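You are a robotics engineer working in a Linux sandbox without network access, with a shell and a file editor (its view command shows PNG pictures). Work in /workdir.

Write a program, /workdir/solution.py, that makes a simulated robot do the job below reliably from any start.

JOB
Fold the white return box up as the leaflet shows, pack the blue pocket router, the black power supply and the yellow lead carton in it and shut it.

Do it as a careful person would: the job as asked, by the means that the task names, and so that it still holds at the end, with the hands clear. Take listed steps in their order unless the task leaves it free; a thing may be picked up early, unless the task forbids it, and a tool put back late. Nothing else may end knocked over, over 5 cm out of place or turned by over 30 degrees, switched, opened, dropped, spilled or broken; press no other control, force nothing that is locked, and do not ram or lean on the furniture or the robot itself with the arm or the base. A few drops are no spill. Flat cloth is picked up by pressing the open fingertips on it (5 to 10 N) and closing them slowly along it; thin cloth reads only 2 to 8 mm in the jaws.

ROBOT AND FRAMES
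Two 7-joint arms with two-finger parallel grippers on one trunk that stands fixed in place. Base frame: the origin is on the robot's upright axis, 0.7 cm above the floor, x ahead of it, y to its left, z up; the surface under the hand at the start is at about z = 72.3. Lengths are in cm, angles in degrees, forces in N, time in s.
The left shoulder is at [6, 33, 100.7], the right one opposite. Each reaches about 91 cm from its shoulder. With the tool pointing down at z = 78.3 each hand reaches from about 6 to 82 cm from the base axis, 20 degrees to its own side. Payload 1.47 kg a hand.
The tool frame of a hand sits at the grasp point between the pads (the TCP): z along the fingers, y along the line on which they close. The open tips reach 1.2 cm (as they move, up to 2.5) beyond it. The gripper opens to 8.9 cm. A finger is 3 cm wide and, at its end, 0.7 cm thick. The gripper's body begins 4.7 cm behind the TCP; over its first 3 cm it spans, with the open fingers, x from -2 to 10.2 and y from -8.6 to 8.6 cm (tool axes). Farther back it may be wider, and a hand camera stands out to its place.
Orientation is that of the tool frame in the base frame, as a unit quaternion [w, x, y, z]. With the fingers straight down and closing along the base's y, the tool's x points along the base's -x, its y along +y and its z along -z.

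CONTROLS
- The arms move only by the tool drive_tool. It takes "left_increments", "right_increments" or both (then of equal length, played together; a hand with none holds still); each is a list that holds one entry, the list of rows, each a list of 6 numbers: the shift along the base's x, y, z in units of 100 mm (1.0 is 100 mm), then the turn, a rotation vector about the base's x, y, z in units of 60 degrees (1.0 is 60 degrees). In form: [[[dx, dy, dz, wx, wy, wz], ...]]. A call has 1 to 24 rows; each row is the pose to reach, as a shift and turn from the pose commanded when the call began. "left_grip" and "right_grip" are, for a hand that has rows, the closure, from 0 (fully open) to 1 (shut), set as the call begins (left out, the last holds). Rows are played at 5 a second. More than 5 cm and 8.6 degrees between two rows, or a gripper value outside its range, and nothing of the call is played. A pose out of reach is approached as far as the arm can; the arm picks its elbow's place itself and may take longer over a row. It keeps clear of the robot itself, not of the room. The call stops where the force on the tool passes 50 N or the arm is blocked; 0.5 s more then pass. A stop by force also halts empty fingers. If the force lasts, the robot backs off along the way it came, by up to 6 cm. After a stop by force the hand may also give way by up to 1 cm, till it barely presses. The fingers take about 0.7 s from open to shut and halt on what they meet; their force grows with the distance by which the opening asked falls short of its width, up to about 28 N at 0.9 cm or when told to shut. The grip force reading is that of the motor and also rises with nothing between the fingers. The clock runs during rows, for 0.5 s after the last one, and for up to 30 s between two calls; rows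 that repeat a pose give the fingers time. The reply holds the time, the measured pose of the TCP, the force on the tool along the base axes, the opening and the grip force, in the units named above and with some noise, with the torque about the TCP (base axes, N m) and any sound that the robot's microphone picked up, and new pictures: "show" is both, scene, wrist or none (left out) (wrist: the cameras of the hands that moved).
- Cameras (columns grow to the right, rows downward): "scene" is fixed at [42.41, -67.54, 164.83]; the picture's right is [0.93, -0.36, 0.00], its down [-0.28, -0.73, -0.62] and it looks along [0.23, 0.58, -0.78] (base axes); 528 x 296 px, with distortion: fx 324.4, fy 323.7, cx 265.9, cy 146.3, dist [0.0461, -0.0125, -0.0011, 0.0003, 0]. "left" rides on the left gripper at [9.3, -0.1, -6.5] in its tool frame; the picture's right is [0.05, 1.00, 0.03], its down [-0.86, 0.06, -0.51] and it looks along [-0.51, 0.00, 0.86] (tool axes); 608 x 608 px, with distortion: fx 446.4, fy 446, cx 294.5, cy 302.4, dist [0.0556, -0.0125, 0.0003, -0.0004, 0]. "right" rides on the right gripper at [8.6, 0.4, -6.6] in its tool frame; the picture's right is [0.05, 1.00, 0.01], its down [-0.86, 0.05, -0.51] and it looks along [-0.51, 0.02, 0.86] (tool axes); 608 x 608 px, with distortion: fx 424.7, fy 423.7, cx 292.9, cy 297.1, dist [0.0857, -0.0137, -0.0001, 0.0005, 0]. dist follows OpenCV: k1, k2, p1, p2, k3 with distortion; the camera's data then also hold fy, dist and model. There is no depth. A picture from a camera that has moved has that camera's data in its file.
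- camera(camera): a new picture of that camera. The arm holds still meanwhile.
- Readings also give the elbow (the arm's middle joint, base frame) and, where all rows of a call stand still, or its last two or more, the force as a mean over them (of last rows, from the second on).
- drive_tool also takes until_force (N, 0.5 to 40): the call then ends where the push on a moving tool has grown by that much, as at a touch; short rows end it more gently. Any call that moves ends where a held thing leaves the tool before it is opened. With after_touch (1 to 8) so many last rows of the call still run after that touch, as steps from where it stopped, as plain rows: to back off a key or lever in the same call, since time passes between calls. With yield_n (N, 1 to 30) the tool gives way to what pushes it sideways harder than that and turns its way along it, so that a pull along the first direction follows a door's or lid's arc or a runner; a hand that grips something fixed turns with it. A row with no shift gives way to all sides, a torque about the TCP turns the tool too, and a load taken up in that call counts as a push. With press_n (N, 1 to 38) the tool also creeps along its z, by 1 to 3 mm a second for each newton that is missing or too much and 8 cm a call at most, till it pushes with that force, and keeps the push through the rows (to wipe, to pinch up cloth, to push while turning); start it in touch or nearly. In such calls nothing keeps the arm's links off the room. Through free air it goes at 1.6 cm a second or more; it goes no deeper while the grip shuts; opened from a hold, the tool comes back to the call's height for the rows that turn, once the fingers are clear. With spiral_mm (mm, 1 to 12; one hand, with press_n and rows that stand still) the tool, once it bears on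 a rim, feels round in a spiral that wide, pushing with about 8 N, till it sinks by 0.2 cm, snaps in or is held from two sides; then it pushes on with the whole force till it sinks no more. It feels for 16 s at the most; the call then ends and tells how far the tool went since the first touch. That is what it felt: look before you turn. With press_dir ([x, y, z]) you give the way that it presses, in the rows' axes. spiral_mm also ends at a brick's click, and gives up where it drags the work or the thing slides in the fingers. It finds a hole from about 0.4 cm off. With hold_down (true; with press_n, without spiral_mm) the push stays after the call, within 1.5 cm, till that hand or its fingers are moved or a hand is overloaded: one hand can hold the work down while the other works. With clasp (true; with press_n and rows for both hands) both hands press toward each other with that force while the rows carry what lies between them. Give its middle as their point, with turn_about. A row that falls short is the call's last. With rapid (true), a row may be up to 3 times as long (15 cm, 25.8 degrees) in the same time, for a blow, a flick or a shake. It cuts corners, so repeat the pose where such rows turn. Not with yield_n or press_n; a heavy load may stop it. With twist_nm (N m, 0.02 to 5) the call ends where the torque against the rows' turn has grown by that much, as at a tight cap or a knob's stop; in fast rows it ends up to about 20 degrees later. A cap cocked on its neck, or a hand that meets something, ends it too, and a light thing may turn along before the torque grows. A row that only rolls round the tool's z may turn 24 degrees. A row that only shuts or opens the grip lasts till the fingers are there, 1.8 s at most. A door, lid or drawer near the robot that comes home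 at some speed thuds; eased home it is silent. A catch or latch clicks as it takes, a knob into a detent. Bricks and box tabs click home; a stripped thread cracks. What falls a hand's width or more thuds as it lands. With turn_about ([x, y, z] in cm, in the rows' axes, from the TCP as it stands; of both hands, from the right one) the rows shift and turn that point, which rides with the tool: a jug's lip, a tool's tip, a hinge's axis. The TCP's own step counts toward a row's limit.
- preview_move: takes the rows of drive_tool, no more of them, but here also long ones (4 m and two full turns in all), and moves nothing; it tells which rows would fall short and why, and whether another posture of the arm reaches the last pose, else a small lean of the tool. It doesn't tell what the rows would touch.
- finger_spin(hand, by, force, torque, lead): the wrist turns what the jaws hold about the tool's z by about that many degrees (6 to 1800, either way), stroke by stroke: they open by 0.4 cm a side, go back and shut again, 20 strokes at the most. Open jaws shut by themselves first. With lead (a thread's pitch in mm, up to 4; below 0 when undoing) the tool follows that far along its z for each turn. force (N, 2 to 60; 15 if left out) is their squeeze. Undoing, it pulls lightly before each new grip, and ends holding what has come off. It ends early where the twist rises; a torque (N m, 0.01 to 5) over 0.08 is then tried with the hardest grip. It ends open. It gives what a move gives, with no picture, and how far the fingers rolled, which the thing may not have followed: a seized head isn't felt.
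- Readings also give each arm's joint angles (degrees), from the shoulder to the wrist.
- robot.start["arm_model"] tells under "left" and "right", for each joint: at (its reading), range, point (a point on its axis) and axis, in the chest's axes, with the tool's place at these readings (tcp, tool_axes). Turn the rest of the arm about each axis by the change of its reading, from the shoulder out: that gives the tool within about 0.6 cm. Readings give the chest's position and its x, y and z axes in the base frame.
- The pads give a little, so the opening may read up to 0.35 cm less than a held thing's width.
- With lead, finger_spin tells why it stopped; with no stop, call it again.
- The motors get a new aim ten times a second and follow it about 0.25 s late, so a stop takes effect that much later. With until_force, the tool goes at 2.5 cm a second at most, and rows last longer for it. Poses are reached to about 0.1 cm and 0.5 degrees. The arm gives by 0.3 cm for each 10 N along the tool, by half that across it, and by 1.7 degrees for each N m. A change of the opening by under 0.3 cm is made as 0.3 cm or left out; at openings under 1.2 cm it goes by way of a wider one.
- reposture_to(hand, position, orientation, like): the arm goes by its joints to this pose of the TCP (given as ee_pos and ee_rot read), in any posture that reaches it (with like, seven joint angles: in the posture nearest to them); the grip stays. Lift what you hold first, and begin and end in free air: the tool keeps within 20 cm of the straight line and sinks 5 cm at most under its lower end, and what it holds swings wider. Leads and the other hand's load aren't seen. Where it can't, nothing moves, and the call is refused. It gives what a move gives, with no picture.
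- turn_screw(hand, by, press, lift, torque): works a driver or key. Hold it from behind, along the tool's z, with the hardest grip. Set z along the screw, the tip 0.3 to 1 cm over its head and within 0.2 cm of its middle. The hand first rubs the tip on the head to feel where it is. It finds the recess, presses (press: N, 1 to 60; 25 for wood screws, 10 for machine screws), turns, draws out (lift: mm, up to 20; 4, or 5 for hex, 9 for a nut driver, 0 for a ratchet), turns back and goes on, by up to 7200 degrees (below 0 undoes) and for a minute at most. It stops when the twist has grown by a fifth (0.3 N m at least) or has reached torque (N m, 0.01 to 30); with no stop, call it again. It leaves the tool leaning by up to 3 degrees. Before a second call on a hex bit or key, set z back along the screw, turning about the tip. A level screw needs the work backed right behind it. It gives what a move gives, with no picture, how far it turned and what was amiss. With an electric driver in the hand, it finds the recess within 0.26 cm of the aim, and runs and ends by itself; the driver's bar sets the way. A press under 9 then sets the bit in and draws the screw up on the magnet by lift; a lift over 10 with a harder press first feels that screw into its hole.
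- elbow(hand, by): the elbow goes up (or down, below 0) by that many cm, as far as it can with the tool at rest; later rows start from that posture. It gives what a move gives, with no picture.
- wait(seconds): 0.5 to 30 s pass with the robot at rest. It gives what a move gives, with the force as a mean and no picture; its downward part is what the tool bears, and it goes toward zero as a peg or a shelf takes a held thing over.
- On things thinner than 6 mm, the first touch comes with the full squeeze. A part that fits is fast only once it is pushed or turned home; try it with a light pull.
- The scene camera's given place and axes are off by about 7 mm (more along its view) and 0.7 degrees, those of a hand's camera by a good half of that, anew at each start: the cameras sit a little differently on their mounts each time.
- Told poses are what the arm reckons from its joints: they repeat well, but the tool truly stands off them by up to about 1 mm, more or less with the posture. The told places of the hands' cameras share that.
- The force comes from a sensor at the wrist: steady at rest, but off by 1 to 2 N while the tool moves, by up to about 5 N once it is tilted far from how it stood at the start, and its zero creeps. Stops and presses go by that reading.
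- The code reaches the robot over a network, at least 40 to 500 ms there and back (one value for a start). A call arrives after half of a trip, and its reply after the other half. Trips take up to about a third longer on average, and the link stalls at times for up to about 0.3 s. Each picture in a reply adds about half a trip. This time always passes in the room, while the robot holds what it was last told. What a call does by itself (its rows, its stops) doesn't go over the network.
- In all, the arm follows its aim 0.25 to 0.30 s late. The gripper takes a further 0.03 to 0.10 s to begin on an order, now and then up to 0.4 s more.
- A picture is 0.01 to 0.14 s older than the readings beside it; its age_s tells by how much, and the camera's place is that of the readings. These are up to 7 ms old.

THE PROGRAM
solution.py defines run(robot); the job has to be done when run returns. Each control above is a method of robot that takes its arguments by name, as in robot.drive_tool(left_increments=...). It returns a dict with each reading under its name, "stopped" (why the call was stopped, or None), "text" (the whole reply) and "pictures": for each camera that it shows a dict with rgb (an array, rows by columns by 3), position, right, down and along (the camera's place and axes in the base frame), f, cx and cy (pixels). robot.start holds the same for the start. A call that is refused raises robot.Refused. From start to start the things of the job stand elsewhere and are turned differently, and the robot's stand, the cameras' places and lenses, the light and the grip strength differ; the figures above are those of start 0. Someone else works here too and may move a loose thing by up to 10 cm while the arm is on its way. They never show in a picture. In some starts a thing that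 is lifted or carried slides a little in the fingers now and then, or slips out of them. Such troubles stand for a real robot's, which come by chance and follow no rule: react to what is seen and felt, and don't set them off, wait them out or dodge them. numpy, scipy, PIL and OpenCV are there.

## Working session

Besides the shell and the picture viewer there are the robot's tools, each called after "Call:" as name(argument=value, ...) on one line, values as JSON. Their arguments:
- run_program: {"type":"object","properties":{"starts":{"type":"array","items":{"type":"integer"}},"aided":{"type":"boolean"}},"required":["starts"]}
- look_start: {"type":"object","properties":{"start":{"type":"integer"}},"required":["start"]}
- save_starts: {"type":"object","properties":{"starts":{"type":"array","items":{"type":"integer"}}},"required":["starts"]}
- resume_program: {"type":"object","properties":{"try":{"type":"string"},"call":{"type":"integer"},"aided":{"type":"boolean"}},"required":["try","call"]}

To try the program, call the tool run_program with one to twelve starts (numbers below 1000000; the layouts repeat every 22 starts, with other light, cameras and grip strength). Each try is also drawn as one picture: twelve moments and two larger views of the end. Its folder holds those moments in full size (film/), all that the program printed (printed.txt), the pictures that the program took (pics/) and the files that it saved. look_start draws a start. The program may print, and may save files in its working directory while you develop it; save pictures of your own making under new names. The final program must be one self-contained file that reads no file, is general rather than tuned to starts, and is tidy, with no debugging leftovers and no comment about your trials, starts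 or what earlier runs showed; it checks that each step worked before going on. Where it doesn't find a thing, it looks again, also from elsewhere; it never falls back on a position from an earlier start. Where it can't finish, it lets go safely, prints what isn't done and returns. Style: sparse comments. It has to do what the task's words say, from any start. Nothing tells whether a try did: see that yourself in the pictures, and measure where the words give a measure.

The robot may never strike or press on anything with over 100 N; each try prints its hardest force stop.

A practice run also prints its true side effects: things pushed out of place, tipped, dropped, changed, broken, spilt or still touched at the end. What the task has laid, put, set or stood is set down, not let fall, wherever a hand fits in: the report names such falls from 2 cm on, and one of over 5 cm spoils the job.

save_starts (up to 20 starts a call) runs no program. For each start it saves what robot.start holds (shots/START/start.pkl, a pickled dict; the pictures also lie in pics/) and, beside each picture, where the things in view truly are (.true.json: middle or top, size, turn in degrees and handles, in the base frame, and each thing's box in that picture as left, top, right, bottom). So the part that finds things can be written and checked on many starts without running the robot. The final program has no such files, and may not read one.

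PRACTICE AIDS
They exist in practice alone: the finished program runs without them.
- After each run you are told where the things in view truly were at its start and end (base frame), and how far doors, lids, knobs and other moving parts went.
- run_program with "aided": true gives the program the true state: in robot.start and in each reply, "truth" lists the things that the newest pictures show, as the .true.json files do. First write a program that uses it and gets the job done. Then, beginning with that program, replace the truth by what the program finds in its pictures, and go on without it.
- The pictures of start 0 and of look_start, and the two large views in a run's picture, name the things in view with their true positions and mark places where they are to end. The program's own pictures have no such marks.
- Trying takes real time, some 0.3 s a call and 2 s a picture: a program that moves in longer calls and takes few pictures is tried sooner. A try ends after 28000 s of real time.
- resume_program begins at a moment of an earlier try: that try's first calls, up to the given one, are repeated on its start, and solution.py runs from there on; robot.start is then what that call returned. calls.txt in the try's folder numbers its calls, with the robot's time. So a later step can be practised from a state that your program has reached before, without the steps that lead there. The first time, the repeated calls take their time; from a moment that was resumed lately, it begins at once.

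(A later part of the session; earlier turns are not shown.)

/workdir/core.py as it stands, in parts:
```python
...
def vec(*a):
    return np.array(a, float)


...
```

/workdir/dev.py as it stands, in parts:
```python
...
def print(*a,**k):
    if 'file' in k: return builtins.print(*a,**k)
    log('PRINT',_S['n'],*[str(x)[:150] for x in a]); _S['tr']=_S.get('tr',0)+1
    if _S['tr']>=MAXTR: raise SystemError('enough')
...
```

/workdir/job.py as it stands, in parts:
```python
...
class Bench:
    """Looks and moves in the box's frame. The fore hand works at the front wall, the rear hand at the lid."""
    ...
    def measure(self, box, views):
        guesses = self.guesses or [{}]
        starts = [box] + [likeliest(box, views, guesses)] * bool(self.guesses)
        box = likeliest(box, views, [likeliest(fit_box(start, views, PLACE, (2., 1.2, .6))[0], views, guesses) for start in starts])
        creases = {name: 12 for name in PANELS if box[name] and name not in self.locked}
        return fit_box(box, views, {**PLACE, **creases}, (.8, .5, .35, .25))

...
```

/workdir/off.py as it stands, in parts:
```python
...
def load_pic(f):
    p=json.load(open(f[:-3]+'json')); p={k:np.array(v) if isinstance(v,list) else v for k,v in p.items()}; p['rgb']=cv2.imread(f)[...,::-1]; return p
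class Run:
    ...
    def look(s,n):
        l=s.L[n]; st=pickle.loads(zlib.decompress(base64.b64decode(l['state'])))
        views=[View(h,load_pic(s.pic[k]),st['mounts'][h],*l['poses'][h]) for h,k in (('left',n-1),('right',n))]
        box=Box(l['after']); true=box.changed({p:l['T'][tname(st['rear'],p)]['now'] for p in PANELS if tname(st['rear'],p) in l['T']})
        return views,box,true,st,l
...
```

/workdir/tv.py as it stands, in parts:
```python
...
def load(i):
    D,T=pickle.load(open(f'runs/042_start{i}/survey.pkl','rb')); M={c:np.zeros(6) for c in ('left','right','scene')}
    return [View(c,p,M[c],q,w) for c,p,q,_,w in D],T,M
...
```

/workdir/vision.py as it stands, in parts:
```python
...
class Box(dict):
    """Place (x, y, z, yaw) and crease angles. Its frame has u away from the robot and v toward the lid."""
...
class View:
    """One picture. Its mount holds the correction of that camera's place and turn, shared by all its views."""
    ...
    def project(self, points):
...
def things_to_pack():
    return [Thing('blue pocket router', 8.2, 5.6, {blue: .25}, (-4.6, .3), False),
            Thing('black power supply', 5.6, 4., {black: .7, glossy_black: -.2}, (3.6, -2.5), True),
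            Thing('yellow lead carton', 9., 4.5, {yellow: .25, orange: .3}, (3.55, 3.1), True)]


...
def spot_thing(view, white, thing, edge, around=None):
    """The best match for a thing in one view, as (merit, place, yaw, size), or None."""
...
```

Call:
run_program(starts=[318,319,322,325,326,327,328], aided=true)

```text
start 318: the program ran to its end; ended at 968 s after 492 calls; force stops 0; side effects: none; picture: runs/071_start318/film.png
truly, at the start (base frame, cm): white return box middle [57.0, 3.6, 73.5], turned -38.0 degrees; blue pocket router middle [55.5, -31.1, 74.4], turned 172.0 degrees; white return box inside top [57.1, 3.8, 73.7], turned -38.0 degrees; black power supply middle [52.5, 43.5, 74.5], turned 79.0 degrees; yellow lead carton middle [47.3, -25.7, 74.5], turned 14.0 degrees; white return box right front ear middle [60.1, -12.6, 73.5], turned to -0.0 degrees (shut 90.0, open 0.0); white return box inner wall middle [47.1, -8.8, 73.5], turned to 0.0 degrees (shut 90.0, open 0.0); white return box wall top middle [48.8, -6.7, 73.5], turned to -0.0 degrees (shut 90.0, open 0.0); white return box left back ear middle [53.7, 19.6, 73.5], turned to 0.0 degrees (shut 90.0, open 0.0); white return box front wall middle [50.4, -4.6, 73.5], turned to -0.0 degrees (shut 90.0, open 0.0); white return box left side middle [47.2, 11.4, 73.5], turned to 0.0 degrees (shut 90.0, open 0.0); white return box left lid wing middle [60.9, 27.1, 73.5], turned to 0.0 degrees (shut 90.0, open 0.0); white return box right side middle [66.8, -4.1, 73.5], turned to 0.0 degrees (shut 90.0, open 0.0); white return box left front ear middle [40.5, 3.0, 73.5], turned to -0.0 degrees (shut 90.0, open 0.0); white return box back wall middle [63.5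, 11.9, 73.5], turned to -0.0 degrees (shut 90.0, open 0.0); white return box lid middle [69.7, 19.7, 73.5], turned to 0.0 degrees (shut 90.0, open 0.0)
truly, at the end (base frame, cm): white return box middle [51.9, -9.2, 73.5], turned -4.0 degrees; white return box wall top middle [51.3, -17.0, 78.2], turned to 88.9 degrees (shut 90.0, open 0.0); white return box front wall middle [51.3, -17.4, 75.9], turned to 89.4 degrees (shut 90.0, open 0.0); white return box inner wall middle [51.3, -16.7, 75.9], turned to 90.2 degrees (shut 90.0, open 0.0); white return box lid flap middle [51.4, -16.2, 75.6], turned to 84.7 degrees (shut 90.0, open 0.0); white return box lid middle [51.9, -8.5, 77.9], turned to 95.0 degrees (shut 90.0, open 0.0); white return box left lid wing middle [42.3, -8.0, 76.1], turned to 91.4 degrees (shut 90.0, open 0.0); white return box right lid wing middle [61.5, -9.4, 76.1], turned to 91.9 degrees (shut 90.0, open 0.0); white return box left side middle [41.8, -8.5, 75.9], turned to 89.7 degrees (shut 90.0, open 0.0); white return box right side middle [62.0, -9.9, 75.9], turned to 89.7 degrees (shut 90.0, open 0.0); white return box back wall middle [52.5, -1.0, 75.9], turned to 87.5 degrees (shut 90.0, open 0.0)
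truly, parts that move: white return box right front ear turns from 90 (shut) to 0 (open) degrees: -0 at the start, -27.9 to 157.3 on the way, 89.6 at the end; white return box inner wall turns from 90 (shut) to 0 (open) degrees: 0 at the start, 0 to 108.1 on the way, 90.2 at the end; white return box wall top turns from 90 (shut) to 0 (open) degrees: -0 at the start, -0.1 to 98 on the way, 88.9 at the end; white return box left back ear turns from 90 (shut) to 0 (open) degrees: 0 at the start, -32.7 to 155.9 on the way, 89.4 at the end; white return box front wall turns from 90 (shut) to 0 (open) degrees: -0 at the start, -0 to 90.6 on the way, 89.4 at the end; white return box left side turns from 90 (shut) to 0 (open) degrees: 0 at the start, 0 to 147.7 on the way, 89.7 at the end; white return box left lid wing turns from 90 (shut) to 0 (open) degrees: 0 at the start, 0 to 168.5 on the way, 91.4 at the end; white return box right side turns from 90 (shut) to 0 (open) degrees: 0 at the start, 0 to 146.6 on the way, 89.7 at the end

start 319: the program ran to its end; ended at 1158 s after 512 calls; force stops 0; side effects: none; picture: runs/071_start319/film.png
truly, at the start (base frame, cm): white return box middle [40.8, -0.9, 74.0], turned -23.0 degrees; blue pocket router middle [39.0, -32.4, 75.0], turned 88.0 degrees; white return box inside top [40.8, -0.7, 74.2], turned -23.0 degrees; black power supply middle [32.6, 32.7, 75.1], turned -109.0 degrees; yellow lead carton middle [57.3, -25.2, 74.9], turned 116.0 degrees; white return box back wall middle [44.9, 8.8, 74.0], turned to -0.0 degrees (shut 90.0, open 0.0); white return box lid middle [48.9, 18.0, 74.0], turned to 0.0 degrees (shut 90.0, open 0.0); white return box left back ear middle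 [33.4, 13.7, 74.0], turned to 0.0 degrees (shut 90.0, open 0.0); white return box right front ear middle [48.0, -15.7, 74.0], turned to -0.0 degrees (shut 90.0, open 0.0); white return box inner wall middle [34.5, -15.4, 74.0], turned to 0.0 degrees (shut 90.0, open 0.0); white return box left lid wing middle [38.4, 22.8, 74.0], turned to 0.0 degrees (shut 90.0, open 0.0); white return box wall top middle [35.5, -13.0, 74.0], turned to -0.0 degrees (shut 90.0, open 0.0); white return box front wall middle [36.6, -10.5, 74.0], turned to -0.0 degrees (shut 90.0, open 0.0); white return box right back ear middle [56.4, 3.8, 74.0], turned to 0.0 degrees (shut 90.0, open 0.0); white return box right lid wing middle [59.6, 13.7, 74.0], turned to 0.0 degrees (shut 90.0, open 0.0); white return box lid flap middle [52.7, 26.8, 74.0], turned to 0.0 degrees (shut 90.0, open 0.0)
truly, at the end (base frame, cm): white return box inside top [40.9, -8.9, 74.2], turned -4.0 degrees; white return box wall top middle [40.3, -16.9, 78.7], turned to 89.2 degrees (shut 90.0, open 0.0); white return box front wall middle [40.3, -17.2, 76.4], turned to 89.4 degrees (shut 90.0, open 0.0); white return box inner wall middle [40.3, -16.5, 76.4], turned to 89.9 degrees (shut 90.0, open 0.0); white return box lid flap middle [40.4, -16.0, 76.1], turned to 84.7 degrees (shut 90.0, open 0.0); white return box lid middle [41.0, -8.3, 78.4], turned to 95.0 degrees (shut 90.0, open 0.0); white return box right lid wing middle [50.5, -9.3, 76.6], turned to 93.4 degrees (shut 90.0, open 0.0); white return box left lid wing middle [31.4, -7.8, 76.6], turned to 92.9 degrees (shut 90.0, open 0.0); white return box right side middle [51.0, -9.8, 76.4], turned to 89.7 degrees (shut 90.0, open 0.0); white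 return box left side middle [30.8, -8.2, 76.4], turned to 89.7 degrees (shut 90.0, open 0.0); white return box back wall middle [41.6, -0.8, 76.4], turned to 87.5 degrees (shut 90.0, open 0.0)
truly, parts that move: white return box back wall turns from 90 (shut) to 0 (open) degrees: -0 at the start, -0 to 90.5 on the way, 87.5 at the end; white return box lid turns from 90 (shut) to 0 (open) degrees: 0 at the start, -0.8 to 95 on the way, 95 at the end; white return box left back ear turns from 90 (shut) to 0 (open) degrees: 0 at the start, -33.7 to 156.8 on the way, 89.4 at the end; white return box right front ear turns from 90 (shut) to 0 (open) degrees: -0 at the start, -27.9 to 158.2 on the way, 89.6 at the end; white return box inner wall turns from 90 (shut) to 0 (open) degrees: 0 at the start, 0 to 107.9 on the way, 89.9 at the end; white return box left lid wing turns from 90 (shut) to 0 (open) degrees: 0 at the start, 0 to 168 on the way, 92.9 at the end; white return box wall top turns from 90 (shut) to 0 (open) degrees: -0 at the start, -0.1 to 98.1 on the way, 89.2 at the end; white return box front wall turns from 90 (shut) to 0 (open) degrees: -0 at the start, -0 to 90.6 on the way, 89.4 at the end

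start 322: the program ran to its end; ended at 887 s after 445 calls; force stops 0; side effects: none; picture: runs/071_start322/film.png
truly, at the start (base frame, cm): white return box middle [56.1, -15.3, 73.7], turned 1.0 degrees; blue pocket router middle [57.5, -40.9, 74.7], turned -146.0 degrees; white return box inside top [56.1, -15.1, 73.8], turned 1.0 degrees; black power supply middle [66.5, 29.4, 74.7], turned -154.0 degrees; yellow lead carton middle [46.5, -48.5, 74.7], turned -57.0 degrees; white return box left lid wing middle [44.2, 5.3, 73.7], turned to 0.0 degrees (shut 90.0, open 0.0); white return box left back ear middle [43.4, -5.0, 73.7], turned to 0.0 degrees (shut 90.0, open 0.0); white return box lid middle [55.7, 5.2, 73.7], turned to 0.0 degrees (shut 90.0, open 0.0); white return box back wall middle [55.9, -4.8, 73.7], turned to -0.0 degrees (shut 90.0, open 0.0); white return box left side middle [43.5, -15.5, 73.7], turned to 0.0 degrees (shut 90.0, open 0.0); white return box lid flap middle [55.5, 14.8, 73.7], turned to 0.0 degrees (shut 90.0, open 0.0); white return box left front ear middle [43.8, -26.2, 73.7], turned to -0.0 degrees (shut 90.0, open 0.0); white return box right lid wing middle [67.2, 5.8, 73.7], turned to 0.0 degrees (shut 90.0, open 0.0); white return box right back ear middle [68.4, -4.6, 73.7], turned to 0.0 degrees (shut 90.0, open 0.0); white return box wall top middle [56.3, -28.5, 73.7], turned to -0.0 degrees (shut 90.0, open 0.0); white return box front wall middle [56.2, -25.8, 73.7], turned to -0.0 degrees (shut 90.0, open 0.0)
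truly, at the end (base frame, cm): white return box middle [52.1, -9.1, 73.7], turned -5.0 degrees; white return box wall top middle [51.5, -16.9, 78.4], turned to 88.7 degrees (shut 90.0, open 0.0); white return box front wall middle [51.4, -17.3, 76.0], turned to 89.4 degrees (shut 90.0, open 0.0); white return box inner wall middle [51.5, -16.6, 76.1], turned to 90.4 degrees (shut 90.0, open 0.0); white return box lid flap middle [51.5, -16.1, 75.8], turned to 85.4 degrees (shut 90.0, open 0.0); white return box lid middle [52.2, -8.4, 78.0], turned to 94.4 degrees (shut 90.0, open 0.0); white return box left lid wing middle [42.5, -7.9, 76.2], turned to 92.5 degrees (shut 90.0, open 0.0); white return box right lid wing middle [61.7, -9.4, 76.2], turned to 93.0 degrees (shut 90.0, open 0.0); white return box left side middle [42.0, -8.3, 76.0], turned to 89.6 degrees (shut 90.0, open 0.0); white return box right side middle [62.2, -9.9, 76.0], turned to 89.6 degrees (shut 90.0, open 0.0); white return box back wall middle [52.8, -0.9, 76.0], turned to 88.1 degrees (shut 90.0, open 0.0)
truly, parts that move: white return box left lid wing turns from 90 (shut) to 0 (open) degrees: 0 at the start, 0 to 168.9 on the way, 92.5 at the end; white return box left back ear turns from 90 (shut) to 0 (open) degrees: 0 at the start, -39.7 to 156.3 on the way, 89.4 at the end; white return box lid turns from 90 (shut) to 0 (open) degrees: 0 at the start, -0.7 to 94.4 on the way, 94.4 at the end; white return box back wall turns from 90 (shut) to 0 (open) degrees: -0 at the start, -0 to 90.5 on the way, 88.1 at the end; white return box left side turns from 90 (shut) to 0 (open) degrees: 0 at the start, 0 to 149.3 on the way, 89.6 at the end; white return box lid flap turns from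 90 (shut) to 0 (open) degrees: 0 at the start, 0 to 122.5 on the way, 85.4 at the end; white return box left front ear turns from 90 (shut) to 0 (open) degrees: -0 at the start, -39.7 to 157.5 on the way, 89.6 at the end; white return box right lid wing turns from 90 (shut) to 0 (open) degrees: 0 at the start, 0 to 170.6 on the way, 93 at the end

start 325: the program ran to its end; ended at 1069 s after 537 calls; force stops 1, the hardest at 50 N; side effects: none; picture: runs/071_start325/film.png
truly, at the start (base frame, cm): white return box middle [56.5, 15.6, 72.4], turned -174.0 degrees; blue pocket router middle [48.5, -26.4, 73.3], turned -143.0 degrees; white return box inside top [56.5, 15.5, 72.5], turned -174.0 degrees; black power supply middle [61.3, 44.9, 73.5], turned -22.0 degrees; yellow lead carton middle [60.9, -24.1, 73.3], turned 72.0 degrees; white return box right front ear middle [43.0, 25.1, 72.4], turned to -0.0 degrees (shut 90.0, open 0.0); white return box wall top middle [55.1, 28.8, 72.4], turned to -0.0 degrees (shut 90.0, open 0.0); white return box front wall middle [55.4, 26.1, 72.4], turned to -0.0 degrees (shut 90.0, open 0.0); white return box inner wall middle [54.9, 31.4, 72.4], turned to 0.0 degrees (shut 90.0, open 0.0); white return box right side middle [44.0, 14.4, 72.4], turned to 0.0 degrees (shut 90.0, open 0.0); white return box right lid wing middle [47.1, -6.3, 72.4], turned to 0.0 degrees (shut 90.0, open 0.0); white return box lid flap middle [59.5, -14.3, 72.4], turned to 0.0 degrees (shut 90.0, open 0.0); white return box left front ear middle [67.8, 27.6, 72.4], turned to -0.0 degrees (shut 90.0, open 0.0); white return box lid middle [58.5, -4.8, 72.4], turned to 0.0 degrees (shut 90.0, open 0.0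); white return box right back ear middle [45.1, 3.9, 72.4], turned to 0.0 degrees (shut 90.0, open 0.0); white return box back wall middle [57.5, 5.2, 72.4], turned to -0.0 degrees (shut 90.0, open 0.0)
truly, at the end (base frame, cm): white return box wall top middle [51.3, 17.2, 77.1], turned to 88.3 degrees (shut 90.0, open 0.0); white return box front wall middle [51.3, 17.5, 74.8], turned to 89.4 degrees (shut 90.0, open 0.0); white return box inner wall middle [51.3, 16.8, 74.8], turned to 90.8 degrees (shut 90.0, open 0.0); white return box lid middle [51.3, 8.8, 76.8], turned to 93.2 degrees (shut 90.0, open 0.0); white return box right lid wing middle [41.7, 9.0, 74.9], turned to 92.6 degrees (shut 90.0, open 0.0); white return box left lid wing middle [60.9, 9.1, 74.9], turned to 92.9 degrees (shut 90.0, open 0.0); white return box right side middle [41.2, 9.3, 74.8], turned to 89.5 degrees (shut 90.0, open 0.0); white return box left side middle [61.5, 9.4, 74.8], turned to 89.5 degrees (shut 90.0, open 0.0); white return box back wall middle [51.4, 1.2, 74.8], turned to 89.3 degrees (shut 90.0, open 0.0)
truly, parts that move: white return box right front ear turns from 90 (shut) to 0 (open) degrees: -0 at the start, -27.9 to 159.6 on the way, 89.6 at the end; white return box wall top turns from 90 (shut) to 0 (open) degrees: -0 at the start, -0 to 98.1 on the way, 88.3 at the end; white return box front wall turns from 90 (shut) to 0 (open) degrees: -0 at the start, -0 to 90.6 on the way, 89.4 at the end; white return box inner wall turns from 90 (shut) to 0 (open) degrees: 0 at the start, 0 to 107.8 on the way, 90.8 at the end; white return box right side turns from 90 (shut) to 0 (open) degrees: 0 at the start, 0 to 146.6 on the way, 89.5 at the end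; white return box right lid wing turns from 90 (shut) to 0 (open) degrees: 0 at the start, 0 to 169.1 on the way, 92.6 at the end; white return box lid flap turns from 90 (shut) to 0 (open) degrees: 0 at the start, 0 to 125.8 on the way, 86.9 at the end; white return box left front ear turns from 90 (shut) to 0 (open) degrees: -0 at the start, -28 to 156.3 on the way, 89.6 at the end

start 326: the program ran to its end; ended at 1075 s after 489 calls; force stops 0; side effects: none; picture: runs/071_start326/film.png
truly, at the start (base frame, cm): white return box middle [59.4, 4.7, 73.3], turned -179.0 degrees; blue pocket router middle [53.5, -33.3, 74.2], turned -115.0 degrees; white return box inside top [59.4, 4.5, 73.4], turned -179.0 degrees; black power supply middle [54.0, -50.9, 74.2], turned -174.0 degrees; yellow lead carton middle [52.7, 35.4, 74.3], turned -82.0 degrees; white return box right front ear middle [46.7, 15.3, 73.3], turned to -0.0 degrees (shut 90.0, open 0.0); white return box right side middle [46.9, 4.5, 73.3], turned to 0.0 degrees (shut 90.0, open 0.0); white return box front wall middle [59.3, 15.2, 73.3], turned to -0.0 degrees (shut 90.0, open 0.0); white return box wall top middle [59.2, 17.9, 73.3], turned to -0.0 degrees (shut 90.0, open 0.0); white return box right lid wing middle [48.1, -16.3, 73.3], turned to 0.0 degrees (shut 90.0, open 0.0); white return box inner wall middle [59.2, 20.5, 73.3], turned to 0.0 degrees (shut 90.0, open 0.0); white return box right back ear middle [47.0, -5.9, 73.3], turned to 0.0 degrees (shut 90.0, open 0.0); white return box back wall middle [59.5, -5.9, 73.3], turned to -0.0 degrees (shut 90.0, open 0.0); white return box lid flap middle [59.7, -25.4, 73.3], turned to 0.0 degrees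 (shut 90.0, open 0.0); white return box lid middle [59.6, -15.9, 73.3], turned to 0.0 degrees (shut 90.0, open 0.0); white return box left front ear middle [71.8, 15.6, 73.3], turned to -0.0 degrees (shut 90.0, open 0.0)
truly, at the end (base frame, cm): white return box wall top middle [52.3, 17.1, 78.0], turned to 88.7 degrees (shut 90.0, open 0.0); white return box front wall middle [52.3, 17.4, 75.7], turned to 89.4 degrees (shut 90.0, open 0.0); white return box inner wall middle [52.3, 16.7, 75.7], turned to 90.5 degrees (shut 90.0, open 0.0); white return box lid middle [52.0, 8.6, 77.7], turned to 93.6 degrees (shut 90.0, open 0.0); white return box left lid wing middle [61.6, 8.5, 75.9], turned to 93.4 degrees (shut 90.0, open 0.0); white return box right lid wing middle [42.4, 9.2, 75.9], turned to 93.3 degrees (shut 90.0, open 0.0); white return box left side middle [62.2, 8.8, 75.7], turned to 89.5 degrees (shut 90.0, open 0.0); white return box right side middle [41.9, 9.6, 75.7], turned to 89.5 degrees (shut 90.0, open 0.0); white return box back wall middle [51.7, 1.0, 75.7], turned to 88.8 degrees (shut 90.0, open 0.0)
truly, parts that move: white return box right front ear turns from 90 (shut) to 0 (open) degrees: -0 at the start, -36.7 to 157.9 on the way, 89.6 at the end; white return box right side turns from 90 (shut) to 0 (open) degrees: 0 at the start, 0 to 148.5 on the way, 89.5 at the end; white return box front wall turns from 90 (shut) to 0 (open) degrees: -0 at the start, -0 to 90.6 on the way, 89.4 at the end; white return box wall top turns from 90 (shut) to 0 (open) degrees: -0 at the start, -0.1 to 98.2 on the way, 88.7 at the end; white return box right lid wing turns from 90 (shut) to 0 (open) degrees: 0 at the start, 0 to 168.7 on the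 way, 93.3 at the end; white return box inner wall turns from 90 (shut) to 0 (open) degrees: 0 at the start, 0 to 108.7 on the way, 90.5 at the end; white return box right back ear turns from 90 (shut) to 0 (open) degrees: 0 at the start, -36.7 to 157.1 on the way, 89.5 at the end; white return box back wall turns from 90 (shut) to 0 (open) degrees: -0 at the start, -0 to 90.5 on the way, 88.8 at the end

start 327: the program ran to its end; ended at 1001 s after 491 calls; force stops 1, the hardest at 50 N; side effects: none; picture: runs/071_start327/film.png
truly, at the start (base frame, cm): white return box middle [60.2, -1.1, 73.0], turned -16.0 degrees; blue pocket router middle [60.2, -29.0, 74.1], turned 73.0 degrees; white return box inside top [60.2, -1.0, 73.2], turned -16.0 degrees; black power supply middle [59.6, 39.1, 74.0], turned 101.0 degrees; yellow lead carton middle [77.9, -36.8, 74.0], turned -137.0 degrees; white return box inner wall middle [55.9, -16.4, 73.0], turned to 0.0 degrees (shut 90.0, open 0.0); white return box wall top middle [56.6, -13.9, 73.0], turned to -0.0 degrees (shut 90.0, open 0.0); white return box left front ear middle [45.3, -8.1, 73.0], turned to -0.0 degrees (shut 90.0, open 0.0); white return box left back ear middle [51.0, 12.3, 73.0], turned to 0.0 degrees (shut 90.0, open 0.0); white return box front wall middle [57.4, -11.3, 73.0], turned to -0.0 degrees (shut 90.0, open 0.0); white return box left lid wing middle [54.7, 22.0, 73.0], turned to 0.0 degrees (shut 90.0, open 0.0); white return box left side middle [48.1, 2.3, 73.0], turned to 0.0 degrees (shut 90.0, open 0.0); white return box right front ear middle [69.3, -14.8, 73.0], turned to -0.0 degrees (shut 90.0, open 0.0); white return box back wall middle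 [63.0, 9.0, 73.0], turned to -0.0 degrees (shut 90.0, open 0.0); white return box lid middle [65.7, 18.6, 73.0], turned to 0.0 degrees (shut 90.0, open 0.0); white return box lid flap middle [68.3, 27.8, 73.0], turned to 0.0 degrees (shut 90.0, open 0.0)
truly, at the end (base frame, cm): white return box middle [55.6, -9.4, 73.0], turned -2.0 degrees; white return box inside top [55.6, -9.3, 73.2], turned -2.0 degrees; white return box wall top middle [55.3, -17.3, 77.7], turned to 90.1 degrees (shut 90.0, open 0.0); white return box front wall middle [55.3, -17.6, 75.4], turned to 89.4 degrees (shut 90.0, open 0.0); white return box inner wall middle [55.3, -16.9, 75.4], turned to 89.0 degrees (shut 90.0, open 0.0); white return box lid flap middle [55.3, -16.5, 75.1], turned to 85.1 degrees (shut 90.0, open 0.0); white return box lid middle [55.6, -8.8, 77.4], turned to 94.6 degrees (shut 90.0, open 0.0); white return box left lid wing middle [46.0, -8.6, 75.6], turned to 93.0 degrees (shut 90.0, open 0.0); white return box right lid wing middle [65.2, -9.4, 75.6], turned to 94.1 degrees (shut 90.0, open 0.0); white return box left side middle [45.4, -9.0, 75.4], turned to 89.6 degrees (shut 90.0, open 0.0); white return box right side middle [65.7, -9.8, 75.4], turned to 89.6 degrees (shut 90.0, open 0.0); white return box back wall middle [55.9, -1.2, 75.4], turned to 87.8 degrees (shut 90.0, open 0.0)
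truly, parts that move: white return box inner wall turns from 90 (shut) to 0 (open) degrees: 0 at the start, 0 to 107.7 on the way, 89 at the end; white return box wall top turns from 90 (shut) to 0 (open) degrees: -0 at the start, -0.1 to 98.1 on the way, 90.1 at the end; white return box left front ear turns from 90 (shut) to 0 (open) degrees: -0 at the start, -36.6 to 156.4 on the way, 89.6 at the end; white return box left back ear turns from 90 (shut) to 0 (open) degrees: 0 at the start, -36.6 to 155.1 on the way, 89.4 at the end; white return box front wall turns from 90 (shut) to 0 (open) degrees: -0 at the start, -0 to 90.6 on the way, 89.4 at the end; white return box left lid wing turns from 90 (shut) to 0 (open) degrees: 0 at the start, 0 to 169.8 on the way, 93 at the end; white return box left side turns from 90 (shut) to 0 (open) degrees: 0 at the start, 0 to 148.5 on the way, 89.6 at the end; white return box right front ear turns from 90 (shut) to 0 (open) degrees: -0 at the start, -27.9 to 158.4 on the way, 89.6 at the end

start 328: the program ran to its end; ended at 1096 s after 501 calls; force stops 0; side effects: none; picture: runs/071_start328/film.png
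truly, at the start (base frame, cm): white return box middle [58.9, -8.0, 72.9], turned 1.0 degrees; blue pocket router middle [76.1, 37.7, 73.8], turned -34.0 degrees; white return box inside top [58.9, -7.8, 73.1], turned 1.0 degrees; black power supply middle [54.2, -32.8, 73.8], turned 34.0 degrees; yellow lead carton middle [84.0, -28.7, 73.9], turned -141.0 degrees; white return box left front ear middle [46.7, -19.1, 72.9], turned to -0.0 degrees (shut 90.0, open 0.0); white return box left lid wing middle [46.9, 12.5, 72.9], turned to 0.0 degrees (shut 90.0, open 0.0); white return box inner wall middle [59.3, -23.9, 72.9], turned to 0.0 degrees (shut 90.0, open 0.0); white return box wall top middle [59.3, -21.2, 72.9], turned to -0.0 degrees (shut 90.0, open 0.0); white return box front wall middle [59.2, -18.5, 72.9], turned to -0.0 degrees (shut 90.0, open 0.0); white return box left back ear middle [46.2, 2.1, 72.9], turned to 0.0 degrees (shut 90.0, open 0.0); white return box left side middle [46.4, -8.3, 72.9], turned to 0.0 degrees (shut 90.0, open 0.0); white return box lid middle [58.4, 12.5, 72.9], turned to 0.0 degrees (shut 90.0, open 0.0); white return box lid flap middle [58.2, 22.1, 72.9], turned to 0.0 degrees (shut 90.0, open 0.0); white return box back wall middle [58.7, 2.5, 72.9], turned to -0.0 degrees (shut 90.0, open 0.0); white return box right front ear middle [71.7, -18.4, 72.9], turned to -0.0 degrees (shut 90.0, open 0.0)
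truly, at the end (base frame, cm): white return box wall top middle [56.5, -17.0, 77.6], turned to 89.5 degrees (shut 90.0, open 0.0); white return box front wall middle [56.5, -17.3, 75.3], turned to 89.4 degrees (shut 90.0, open 0.0); white return box inner wall middle [56.5, -16.6, 75.3], turned to 89.7 degrees (shut 90.0, open 0.0); white return box lid flap middle [56.4, -16.1, 75.0], turned to 85.5 degrees (shut 90.0, open 0.0); white return box lid middle [55.7, -8.5, 77.3], turned to 94.3 degrees (shut 90.0, open 0.0); white return box right lid wing middle [65.3, -7.8, 75.5], turned to 93.3 degrees (shut 90.0, open 0.0); white return box left lid wing middle [46.2, -9.6, 75.5], turned to 93.1 degrees (shut 90.0, open 0.0); white return box right side middle [65.9, -8.2, 75.3], turned to 89.6 degrees (shut 90.0, open 0.0); white return box left side middle [45.7, -10.1, 75.3], turned to 89.6 degrees (shut 90.0, open 0.0); white return box back wall middle [55.0, -0.9, 75.3], turned to 88.2 degrees (shut 90.0, open 0.0)
truly, parts that move: white return box left front ear turns from 90 (shut) to 0 (open) degrees: -0 at the start, -27.9 to 159.4 on the way, 89.6 at the end; white return box left lid wing turns from 90 (shut) to 0 (open) degrees: 0 at the start, 0 to 168.8 on the way, 93.1 at the end; white return box inner wall turns from 90 (shut) to 0 (open) degrees: 0 at the start, 0 to 108.5 on the way, 89.7 at the end; white return box wall top turns from 90 (shut) to 0 (open) degrees: -0 at the start, -0.1 to 98.1 on the way, 89.5 at the end; white return box front wall turns from 90 (shut) to 0 (open) degrees: -0 at the start, -0 to 90.6 on the way, 89.4 at the end; white return box left back ear turns from 90 (shut) to 0 (open) degrees: 0 at the start,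 -27.9 to 157.3 on the way, 89.4 at the end; white return box left side turns from 90 (shut) to 0 (open) degrees: 0 at the start, 0 to 146.7 on the way, 89.6 at the end; white return box lid turns from 90 (shut) to 0 (open) degrees: 0 at the start, -0.7 to 94.3 on the way, 94.3 at the end
```

```bash
cd /workdir; ./M 071 | grep -v "^ edge" | sed 's/| [0-9]* fold_sides[^|]*//; s/| [0-9]* fold_ear [^|]*//' | cut -c1-1100
```

```text
## 071_start318 | 21 survey (57.0,3.7,51.7) 
 | 76 lay_out (52.8,-7.2,78.7) ; 85 (52.1,-8.7,84.6) ; 94 (51.9,-9.0,86.0) | 220 fold_front top 13 CLICKCLICK ; 254 front 90 top 90 | 261 hold q.61 bear+ 85/80 | 272 loosen_back q.32 top 90/77 inner 90/102 back 21 | 293 raise_back q.19 back 13 lid 25/0 | 301 hold q.65 base 11 | 317 fold_wings q.64 base 15 wing+ 91 | 324 lid_pinned q.61 base 31 | 342 fold_wings wing- 91 | 349 lid_pinned q.63 | 372 fold_flap flap 74/63 | 385 rock_forward q.58 base 0 back 33 flap 64 ; 392 q.38 top 90 | 416 pack q.57 back 30 ; 439 q.64 ; 462 q.61 | 490 shut_lid q.28 back 87 lid 93 flap 62/85
## 071_start319 | 21 survey (40.8,-0.8,66.8) 
 | 92 lay_out (41.0,-7.9,82.1) ; 101 (41.0,-8.8,85.7) | 235 fold_front top 8 CLICKCLICK ; 270 front 90 top 90 | 277 hold q.31 | 288 loosen_back top 90 back 20 | 309 raise_back q.64 back 34 | 317 hold base 32 | 333 fold_wings wing+ 94 ; 363 wing- 93 | 394 fold_flap flap 66 | 407 rock_forward q.63 base 0 back 34 ; 414 q.65 top 90 | 436 pack q.61 ; 459 q.65 ; 482 q.65 | 510 shut_lid q.33 back 89 lid 92 flap 65/85
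## 071_start322 | 21 survey (56.1,-15.3,91.0) 
 | 41 lay_out (52.7,-9.5,86.4) ; 50 (52.2,-9.0,85.7) | 176 fold_front top 10 CLICKCLICK ; 210 front 90 top 90 | 217 hold q.39 | 228 loosen_back top 90/84 inner 90/95 back 20 | 249 raise_back back 33 | 257 hold base 32 | 273 fold_wings wing+ 93 ; 298 q.63 wing- 92 | 328 fold_flap flap 74/66 | 341 rock_forward q.61 base 0 back 33 flap 66 ; 348 q.64 top 90 | 370 pack q.61 ; 415 q.63 | 443 shut_lid q.60 back 90 lid 91 flap 68/85
## 071_start325 | 21 survey (56.4,15.6,-84.3) 
 29 yello False true [60.9, -24.1, 73.3]
 32 yello False true [60.9, -24.1, 73.3]
 35 yello False true [60.9, -24.1, 73.3]
 | 84 lay_out (52.0,9.5,-89.1) ; 93 (51.3,9.0,-89.8) | 224 fold_front top 15/8 inner 0/5 
 ! 246 tuck_inner_wall:1035 F[-0.08 -5.47 0.87][-2.1 17.5 3.2] B[0.06 5.25 0.84][-6.8 -1.4 54.5] {stopped: stopped in row 4 (right hand): the force on the tool passed its limit at 50 N (the readings are from}
 PRINT 246 Trouble: stopped in row 4 (right hand): the force on the tool passed its limit at 50 N (the readings are from after the stop); the commanded pose is now the me
 | 253 carry_out front 90 top 89/70 inner 90/107 | 260 hold fear- 98/90 CLICKCLICK | 276 fold_front top 90 | 294 loosen_back q.64 top 90/75 inner 90/104 back 21 | 315 raise_back q.63 back 34 | 323 hold q.64 base 31 | 339 fold_wings q.63 wing+ 93 ; 364 q.64 wing- 92 | 394 fold_flap flap 68 | 407 rock_forward q.54 base 0 back 35 bear- 89/83 ; 414 q.60 top 90 | 438 pack q.58 bear- 92/84 
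 ! 449 carry:1408 F[ 6.58 -18.65 4.63][ 0.2 0. -0.1] g-1.00 w3.69 0.0 {stopped: stopped in row 10 (left hand): the held thing left the tool; the commanded pose is now the measured }
 PRINT 449 Trouble: stopped in row 10 (left hand): the held thing left the tool; the commanded pose is now the measured one
 | 457 carry_out q.57 | 482 pack q.17 ; 507 q.15 | 535 shut_lid q.58 back 91 lid 91 flap 69/87
## 071_start326 | 21 survey (59.4,4.5,-89.3) 
 | 77 lay_out (53.0,8.7,-91.7) ; 86 (52.1,8.9,-92.3) | 215 fold_front top 16/8 inner 0/6 CLICKCLICK ; 250 front 90 top 90 | 268 loosen_back top 90/82 inner 90/97 back 21 | 289 raise_back back 34 | 297 hold base 31 | 313 fold_wings wing+ 93 ; 338 q.64 wing- 93 | 368 fold_flap flap 67 | 381 rock_forward q.56 base 0 back 35 ; 388 q.59 top 90 bear- 90/84 | 412 pack q.59 ; 435 q.61 ; 459 q.16 | 487 shut_lid q.53 back 90 lid 91 flap 68/86
## 071_start327 | 21 survey (60.3,-1.1,74.1) 
 | 59 lay_out (56.3,-8.1,85.9) ; 68 (55.7,-8.9,88.1) | 206 fold_front top 11 
 ! 228 tuck_inner_wall:1035 F[ 0. -6.04 0.68][-0.3 -0.3 0.1] B[0.03 5.04 1.02][-0.4 0.9 1.8] {stopped: stopped in row 4 (left hand): the force on the tool passed its limit at 50 N (the readings are from }
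 PRINT 228 Trouble: stopped in row 4 (left hand): the force on the tool passed its limit at 50 N (the readings are from after the stop); the commanded pose is now the mea
 | 235 carry_out front 92 top 90/80 inner 90/99 | 242 hold q.35 fear+ 98/90 CLICKCLICK | 258 fold_front top 90 | 265 hold q.40 | 276 loosen_back q.61 top 90/83 inner 90/96 back 21 | 297 raise_back q.22 back 11 lid 27/-1 | 305 hold base 11 | 320 fold_wings q.62 base 15 wing+ 93 | 327 lid_pinned base 32 | 345 fold_wings wing- 93 | 375 fold_flap flap 74/65 | 388 rock_forward q.59 base 0 back 33 flap 66 ; 395 q.59 top 90 | 417 pack q.61 
 421 black True [60.25 38.77] 180 [5.6 3.87] err[ 0.65 -0.33] -11
 ; 438 q.62 ; 461 q.60 | 489 shut_lid q.33 back 88 lid 93 flap 64/85
## 071_start328 | 21 survey (58.9,-8.0,91.4) 
 | 58 lay_out (56.1,-8.9,95.1) | 222 fold_front top 13 CLICKCLICK ; 257 front 90 top 90 | 275 loosen_back top 90 back 21 | 296 raise_back back 34 | 304 hold base 32 | 320 fold_wings wing+ 93 ; 345 wing- 92 | 375 fold_flap flap 74/66 | 388 rock_forward q.62 base 0 back 34 flap 67 ; 395 q.65 | 419 pack q.61 ; 440 q.62 ; 471 q.62 | 499 shut_lid q.63 top 90 back 90 lid 91 flap 67/86
```

```bash
cd /workdir && cat off.py | head -50; cat tn.py; ./C 071_start325 238 246 200; ./C 071_start327 220 228 200; ls runs/071_start325/pics | head -30
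```

```text
"offline access to the looks of a run"
import pickle,glob,json,zlib,base64,re,sys
exec(''.join(open(f'/workdir/{n}.py').read()+'\n' for n in ('core','vision','job','pack')))
np.set_printoptions(precision=2,suppress=True,linewidth=200)
TN={'front':'front wall','top':'wall top','inner':'inner wall','back':'back wall','lid':'lid','flap':'lid flap'}
def tname(rear,n):
    if isinstance(n,str): return TN.get(n)
    return ('right ' if n[1]*SIDE[rear]>0 else 'left ')+{'wing':'lid wing'}.get(n[0],n[0])
def load_pic(f):
    p=json.load(open(f[:-3]+'json')); p={k:np.array(v) if isinstance(v,list) else v for k,v in p.items()}; p['rgb']=cv2.imread(f)[...,::-1]; return p
class Run:
    def __init__(s,name):
        s.d=glob.glob(f'/workdir/runs/{name}*')[0] if '_' not in name else f'/workdir/runs/{name}'
        s.L={l['n']:l for l in pickle.load(open(s.d+'/looks.pkl','rb'))}
        cams=[int(l.split()[0]) for l in open(s.d+'/calls.txt') if l.split()[0].isdigit() and 'camera' in l]
        fs=[f for f in sorted(glob.glob(s.d+'/pics/*.png'),key=lambda f:int(f.split('/')[-1].split('_')[0])) if '/000_' not in f]
        s.pic=dict(zip(cams[::-1],fs[::-1]))
    def look(s,n):
        l=s.L[n]; st=pickle.loads(zlib.decompress(base64.b64decode(l['state'])))
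        views=[View(h,load_pic(s.pic[k]),st['mounts'][h],*l['poses'][h]) for h,k in (('left',n-1),('right',n))]
        box=Box(l['after']); true=box.changed({p:l['T'][tname(st['rear'],p)]['now'] for p in PANELS if tname(st['rear'],p) in l['T']})
        return views,box,true,st,l
def draw(view,box,im=None,col=(0,255,0),k=2,reach=.35):
    if im is None: im=cv2.resize(view.data['rgb'][...,::-1].copy(),None,fx=k,fy=k,interpolation=cv2.INTER_CUBIC)
    m=match_outline(box,view,reach)
    if m:
        for p,w in zip(m['pixels'],m['weight']): cv2.circle(im,tuple(np.int32((p+.5)*k)),2,col if w>.5 else (0,0,255),-1)
    return im
"thing detector on all labelled sightings"
exec(open('/workdir/off.py').read())
import os
D=pickle.load(open('/workdir/old_notices.pkl','rb'))
for f in sorted(glob.glob('/workdir/runs/*/notices.pkl')):
    if not os.path.exists(f.replace("notices","looks")): continue
    R=Run(f.split("/")[-2])
    for o in pickle.load(open(f,'rb')):
        if o['n'] in R.pic: D.append(dict(o,run=f.split('/')[-2],f=R.pic[o['n']]))
T={t.name[:5].strip():t for t in things_to_pack()}
def get(o): return View(o['h'],load_pic(o['f']),o['mount'],o['pose'],o['opening'])
if __name__=='__main__':
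  E={}; pat=sys.argv[1] if len(sys.argv)>1 else ''
  for i,o in enumerate(D):
    if not re.search(pat,o['run']+' '+o['thing']+' '+'far close'.split()[o['close']]): continue
    v=get(o); c=vec(*o['c'],o['edge'][0][2]+1); t=T[o['thing']]
    t.at,t.yaw=c,o['yaw'] or 0
    vis=v.plan(c+(t.outline()-c)[None]*1.15)[1].all()
    r=spot_thing(v,o['white'],t,o['edge'],c if o['close'] else None)
    e=None if r is None else (norm((r[1]-c)[:2]),0 if o['yaw'] is None else abs(wrap(r[2]-o['yaw'],180)))
    if vis or r: E.setdefault((o['thing'],o['close']),[]).append(e)
    if (r is None and vis and o['close']) or (e and (e[0]>((1.15 if o["thing"]=="black" else .7) if o['close'] else 1.5) or e[1]>(5 if o['close'] else 12))): print(i,o['run'],o['n'],o['thing'],o['close'],e and np.round(e,1),r and (round(r[0],2),r[3]))
  for k,v in sorted(E.items()):
    a=np.array([e for e in v if e]); print(k,len(a),'/',len(v),np.median(a,0),a.max(0))
238 roll_inner_wall:1023 F[-. -3.84 1.34][.6 2.3 4.7] B[.01 5.23 .77][-.2 -2.4 28.7] 
239 tuck_inner_wall:1031 F[-.05 -3.84 .42][.1 2.8 2.2] B[.01 5.23 .77][.1 -2.5 28.5] 
240 tuck_inner_wall:1035 F[-.05 -4.16 .4][-.4 13.1 -3.5] B[.01 5.22 .77][.7 -8.6 28.] 
241 tuck_inner_wall:1035 F[-.04 -4.23 .49][.3 16.8 -4.2] B[.01 5.2 .78][.6 -8.8 28.3] 
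242 tuck_inner_wall:1035 F[-.03 -4.55 .48][-.1 15. -3.9] B[-. 5.17 .77][.8 -9.3 27.9] 
243 tuck_inner_wall:1035 F[-.05 -4.77 .6][-.5 14.4 -3.7] B[-.02 5.17 .78][.8 -9.8 27.7] 
244 tuck_inner_wall:1035 F[-.04 -5.03 .69][-.5 14.3 -3.8] B[-.02 5.16 .79][.8 -10. 27.9] 
245 tuck_inner_wall:1035 F[-.03 -5.29 .78][-.6 14.2 -4.] B[-.02 5.15 .8][.8 -10. 27.9] 
246 tuck_inner_wall:1035 F[-.08 -5.47 .87][-2.1 17.5 3.2] B[.06 5.25 .84][-6.8 -1.4 54.5] {stopped: stopped in row 4 (right hand): the force on the tool passed its limit at 50 N (the readings are from
220 roll_inner_wall:1023 F[.1 -3.92 1.31][.4 2.2 4.6] B[-.01 5.14 .96][-.1 -2.9 30.7] 
221 tuck_inner_wall:1031 F[.07 -3.91 .46][.3 2.9 2.2] B[-.01 5.14 .96][-.1 -3. 30.6] 
222 tuck_inner_wall:1035 F[.05 -4.32 .42][-.9 14.1 -4.] B[-. 5.13 .97][-.2 -8.5 30.6] 
223 tuck_inner_wall:1035 F[.04 -4.4 .52][-.6 16.9 -4.2] B[-. 5.11 .98][-.1 -8.6 30.6] 
224 tuck_inner_wall:1035 F[.04 -4.74 .59][-.6 14.7 -3.9] B[-.01 5.09 .98][. -8.9 30.4] 
225 tuck_inner_wall:1035 F[.04 -5. .66][-.6 14.4 -3.9] B[-.01 5.08 .98][. -9. 30.5] 
226 tuck_inner_wall:1035 F[.05 -5.26 .74][-.7 14.7 -3.9] B[-.01 5.07 .99][. -9.1 30.5] 
227 tuck_inner_wall:1035 F[.06 -5.78 .85][-1. 13.5 -2.4] B[-.01 5.07 .98][.2 -9.2 30.4] 
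228 tuck_inner_wall:1035 F[. -6.04 .68][-.3 -.3 .1] B[.03 5.04 1.02][-.4 .9 1.8] {stopped: stopped in row 4 (left hand): the force on the tool passed its limit at 50 N (the readings are from }
000_left.json
000_left.png
000_right.json
000_right.png
000_scene.json
000_scene.png
006_left.json
006_left.png
007_right.json
007_right.png
010_left.json
010_left.png
011_right.json
011_right.png
013_left.json
013_left.png
014_right.json
014_right.png
026_left.json
026_left.png
027_right.json
027_right.png
032_left.json
032_left.png
033_right.json
033_right.png
035_left.json
035_left.png
036_right.json
036_right.png
```

```bash
cd /workdir && python3 - <<'E'
exec(open('off.py').read())
R=Run('071_start325')
N=pickle.load(open(R.d+'/notices.pkl','rb'))
ims=[]
for o in N:
    if o['thing']=='yello' and o['n']<45 and o['h']=='right':
        v=View(o['h'],load_pic(R.pic[o['n']]),o['mount'],o['pose'],o['opening'])
        im=v.data['rgb'][...,::-1].copy(); p=v.project(vec(*o['c'],73.3)); cv2.circle(im,tuple(np.int32(p)),50,(0,255,0),1); ims.append(cv2.resize(im,(456,456)))
        t=things_to_pack()[2]
        print(o['n'],p,spot_thing(v,o['white'],t,o['edge']))
cv2.imwrite('v/a325.png',np.hstack(ims[:4]))
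E
```

```text
29 [ 35.8 224.5] None
32 [221.3  297.34] None
35 [ 34.84 224.24] None
38 [ 52.89 358.28] (np.float64(1.5878077720830774), array([ 60.78, -23.86,  72.28]), 161.56504821777344, array([8.6 , 4.41]))
```

View /workdir/v/a325.png

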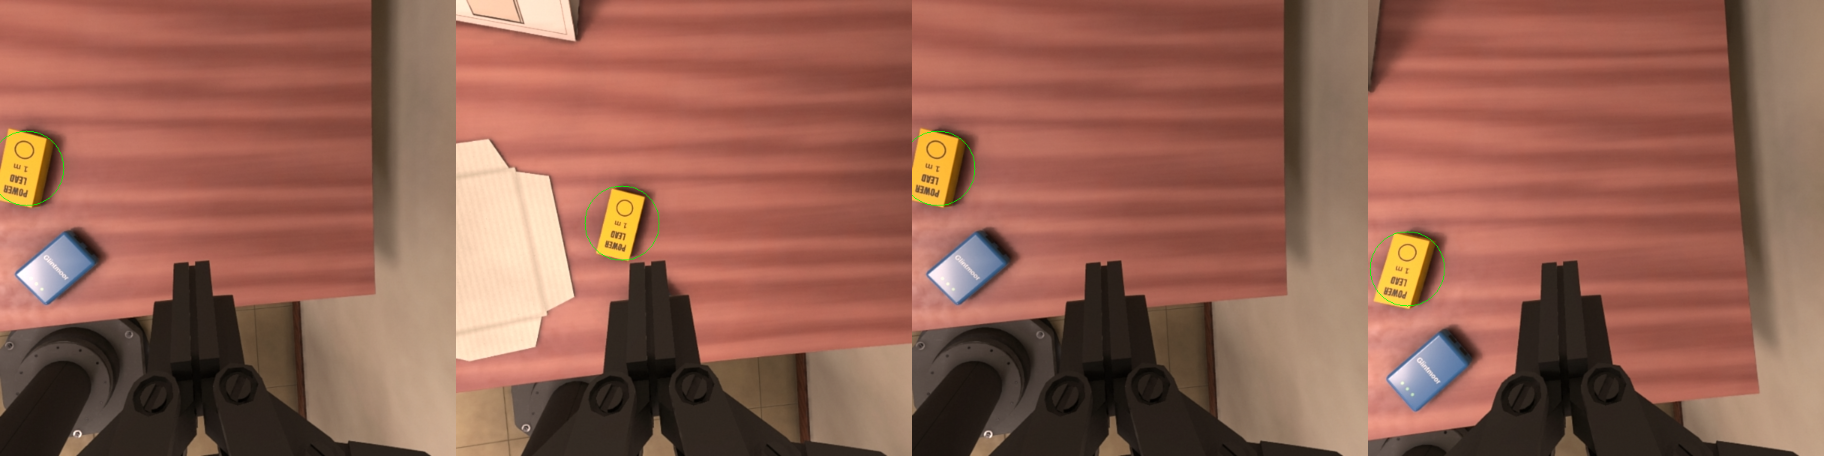

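```bash
cd /workdir && cat > tl.py <<'E'
"offline: re-measure the looks of one step with given guesses"
exec(open('/workdir/off.py').read())
import os
def tags(d):
    return {int(m[1]):m[2] for l in open(d+'/calls.log') for m in [re.match(r'(\d+) (\w+) t\d+ q',l)] if m}
def each(tag,pat='0[67]*'):
    for d in sorted(glob.glob(f'/workdir/runs/{pat}')):
        if not os.path.exists(d+'/looks.pkl'): continue
        R=Run(d.split('/')[-1])
        for n,t in tags(d).items():
            if re.fullmatch(tag,t) and n in R.L and n in R.pic and n-1 in R.pic: yield d.split('/')[-1],n,t,R.look(n)
class J: measure=Bench.measure
E
cat > tl1.py <<'E'
exec(open('/workdir/tl.py').read())
import time
G={'old':[{'back': a, 'lid': b} for a in range(6, 50, 3) for b in (2, 10, 20, 30)],
   'new':[{'back': a, 'lid': b} for a in range(6, 50, 3) for b in (10, 20, 30)]+[{'back':a,'lid':0} for a in range(15,46)]}
for r,n,t,(views,box,true,st,l) in each('raise_back'):
    s=f"{r} {n} true {true['back']:.0f} {true['lid']:.0f}"
    for k,g in G.items():
        j=J(); j.guesses=g; t0=time.time(); b,q=j.measure(Box(l['before']),views); s+=f" | {k} {b['back']:.0f} {b['lid']:.0f} q{q:.2f} {time.time()-t0:.1f}s"
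    print(s)
E
python3 tl1.py
```

```text
Traceback (most recent call last):
  File "/workdir/tl1.py", line 8, in <module>
    j=J(); j.guesses=g; t0=time.time(); b,q=j.measure(Box(l['before']),views); s+=f" | {k} {b['back']:.0f} {b['lid']:.0f} q{q:.2f} {time.time()-t0:.1f}s"
                                            ~~~~~~~~~^^^^^^^^^^^^^^^^^^^^^^^^
  File "<string>", line 765, in measure
AttributeError: 'J' object has no attribute 'locked'
```

```bash
cd /workdir && sed -i "s/j=J(); j.guesses=g;/j=J(); j.locked=st['locked']; j.guesses=g;/" tl1.py && python3 tl1.py
```

```text
063_start122 290 true 35 -1 | old 35 -1 q0.57 3.7s | new 34 0 q0.56 4.7s
067_start114 284 true 35 -1 | old 35 -1 q0.60 3.8s | new 34 0 q0.62 4.6s
067_start131 288 true 33 -1 | old 33 0 q0.68 3.7s | new 33 0 q0.72 4.6s
069_start110 336 true 33 -1 | old 33 -1 q0.60 3.7s | new 33 0 q0.60 4.6s
069_start111 306 true 33 -1 | old 33 16 q0.49 3.8s | new 33 0 q0.59 4.6s
069_start115 302 true 34 -1 | old 34 -1 q0.69 4.0s | new 34 0 q0.71 4.9s
069_start125 283 true 34 -1 | old 34 0 q0.61 3.8s | new 34 0 q0.63 4.3s
070_start310 289 true 14 -1 | old 14 24 q0.44 3.1s | new 34 0 q0.64 3.9s
070_start311 252 true 33 -1 | old 33 0 q0.60 3.9s | new 33 0 q0.63 4.7s
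070_start314 289 true 34 -1 | old 34 -0 q0.60 3.8s | new 34 0 q0.61 4.9s
070_start315 278 true 35 -1 | old 13 25 q0.40 3.7s | new 34 0 q0.66 3.7s
070_start316 262 true 35 -1 | old 35 -1 q0.65 3.0s | new 34 0 q0.64 4.5s
070_start317 291 true 14 -1 | old 14 24 q0.42 3.3s | new 33 0 q0.60 4.0s
071_start318 293 true 13 0 | old 13 25 q0.42 3.9s | new 33 0 q0.57 3.3s
071_start319 309 true 34 -1 | old 34 0 q0.64 3.5s | new 34 0 q0.65 3.5s
071_start322 249 true 33 -1 | old 33 0 q0.68 2.5s | new 33 0 q0.66 4.4s
071_start325 315 true 34 -1 | old 34 -1 q0.63 3.6s | new 33 0 q0.63 4.2s
071_start326 289 true 34 -1 | old 34 0 q0.66 3.2s | new 34 0 q0.65 3.4s
071_start327 297 true 11 -1 | old 11 27 q0.37 3.1s | new 33 0 q0.62 3.7s
071_start328 296 true 34 -1 | old 34 -1 q0.67 2.7s | new 34 0 q0.68 3.6s
```

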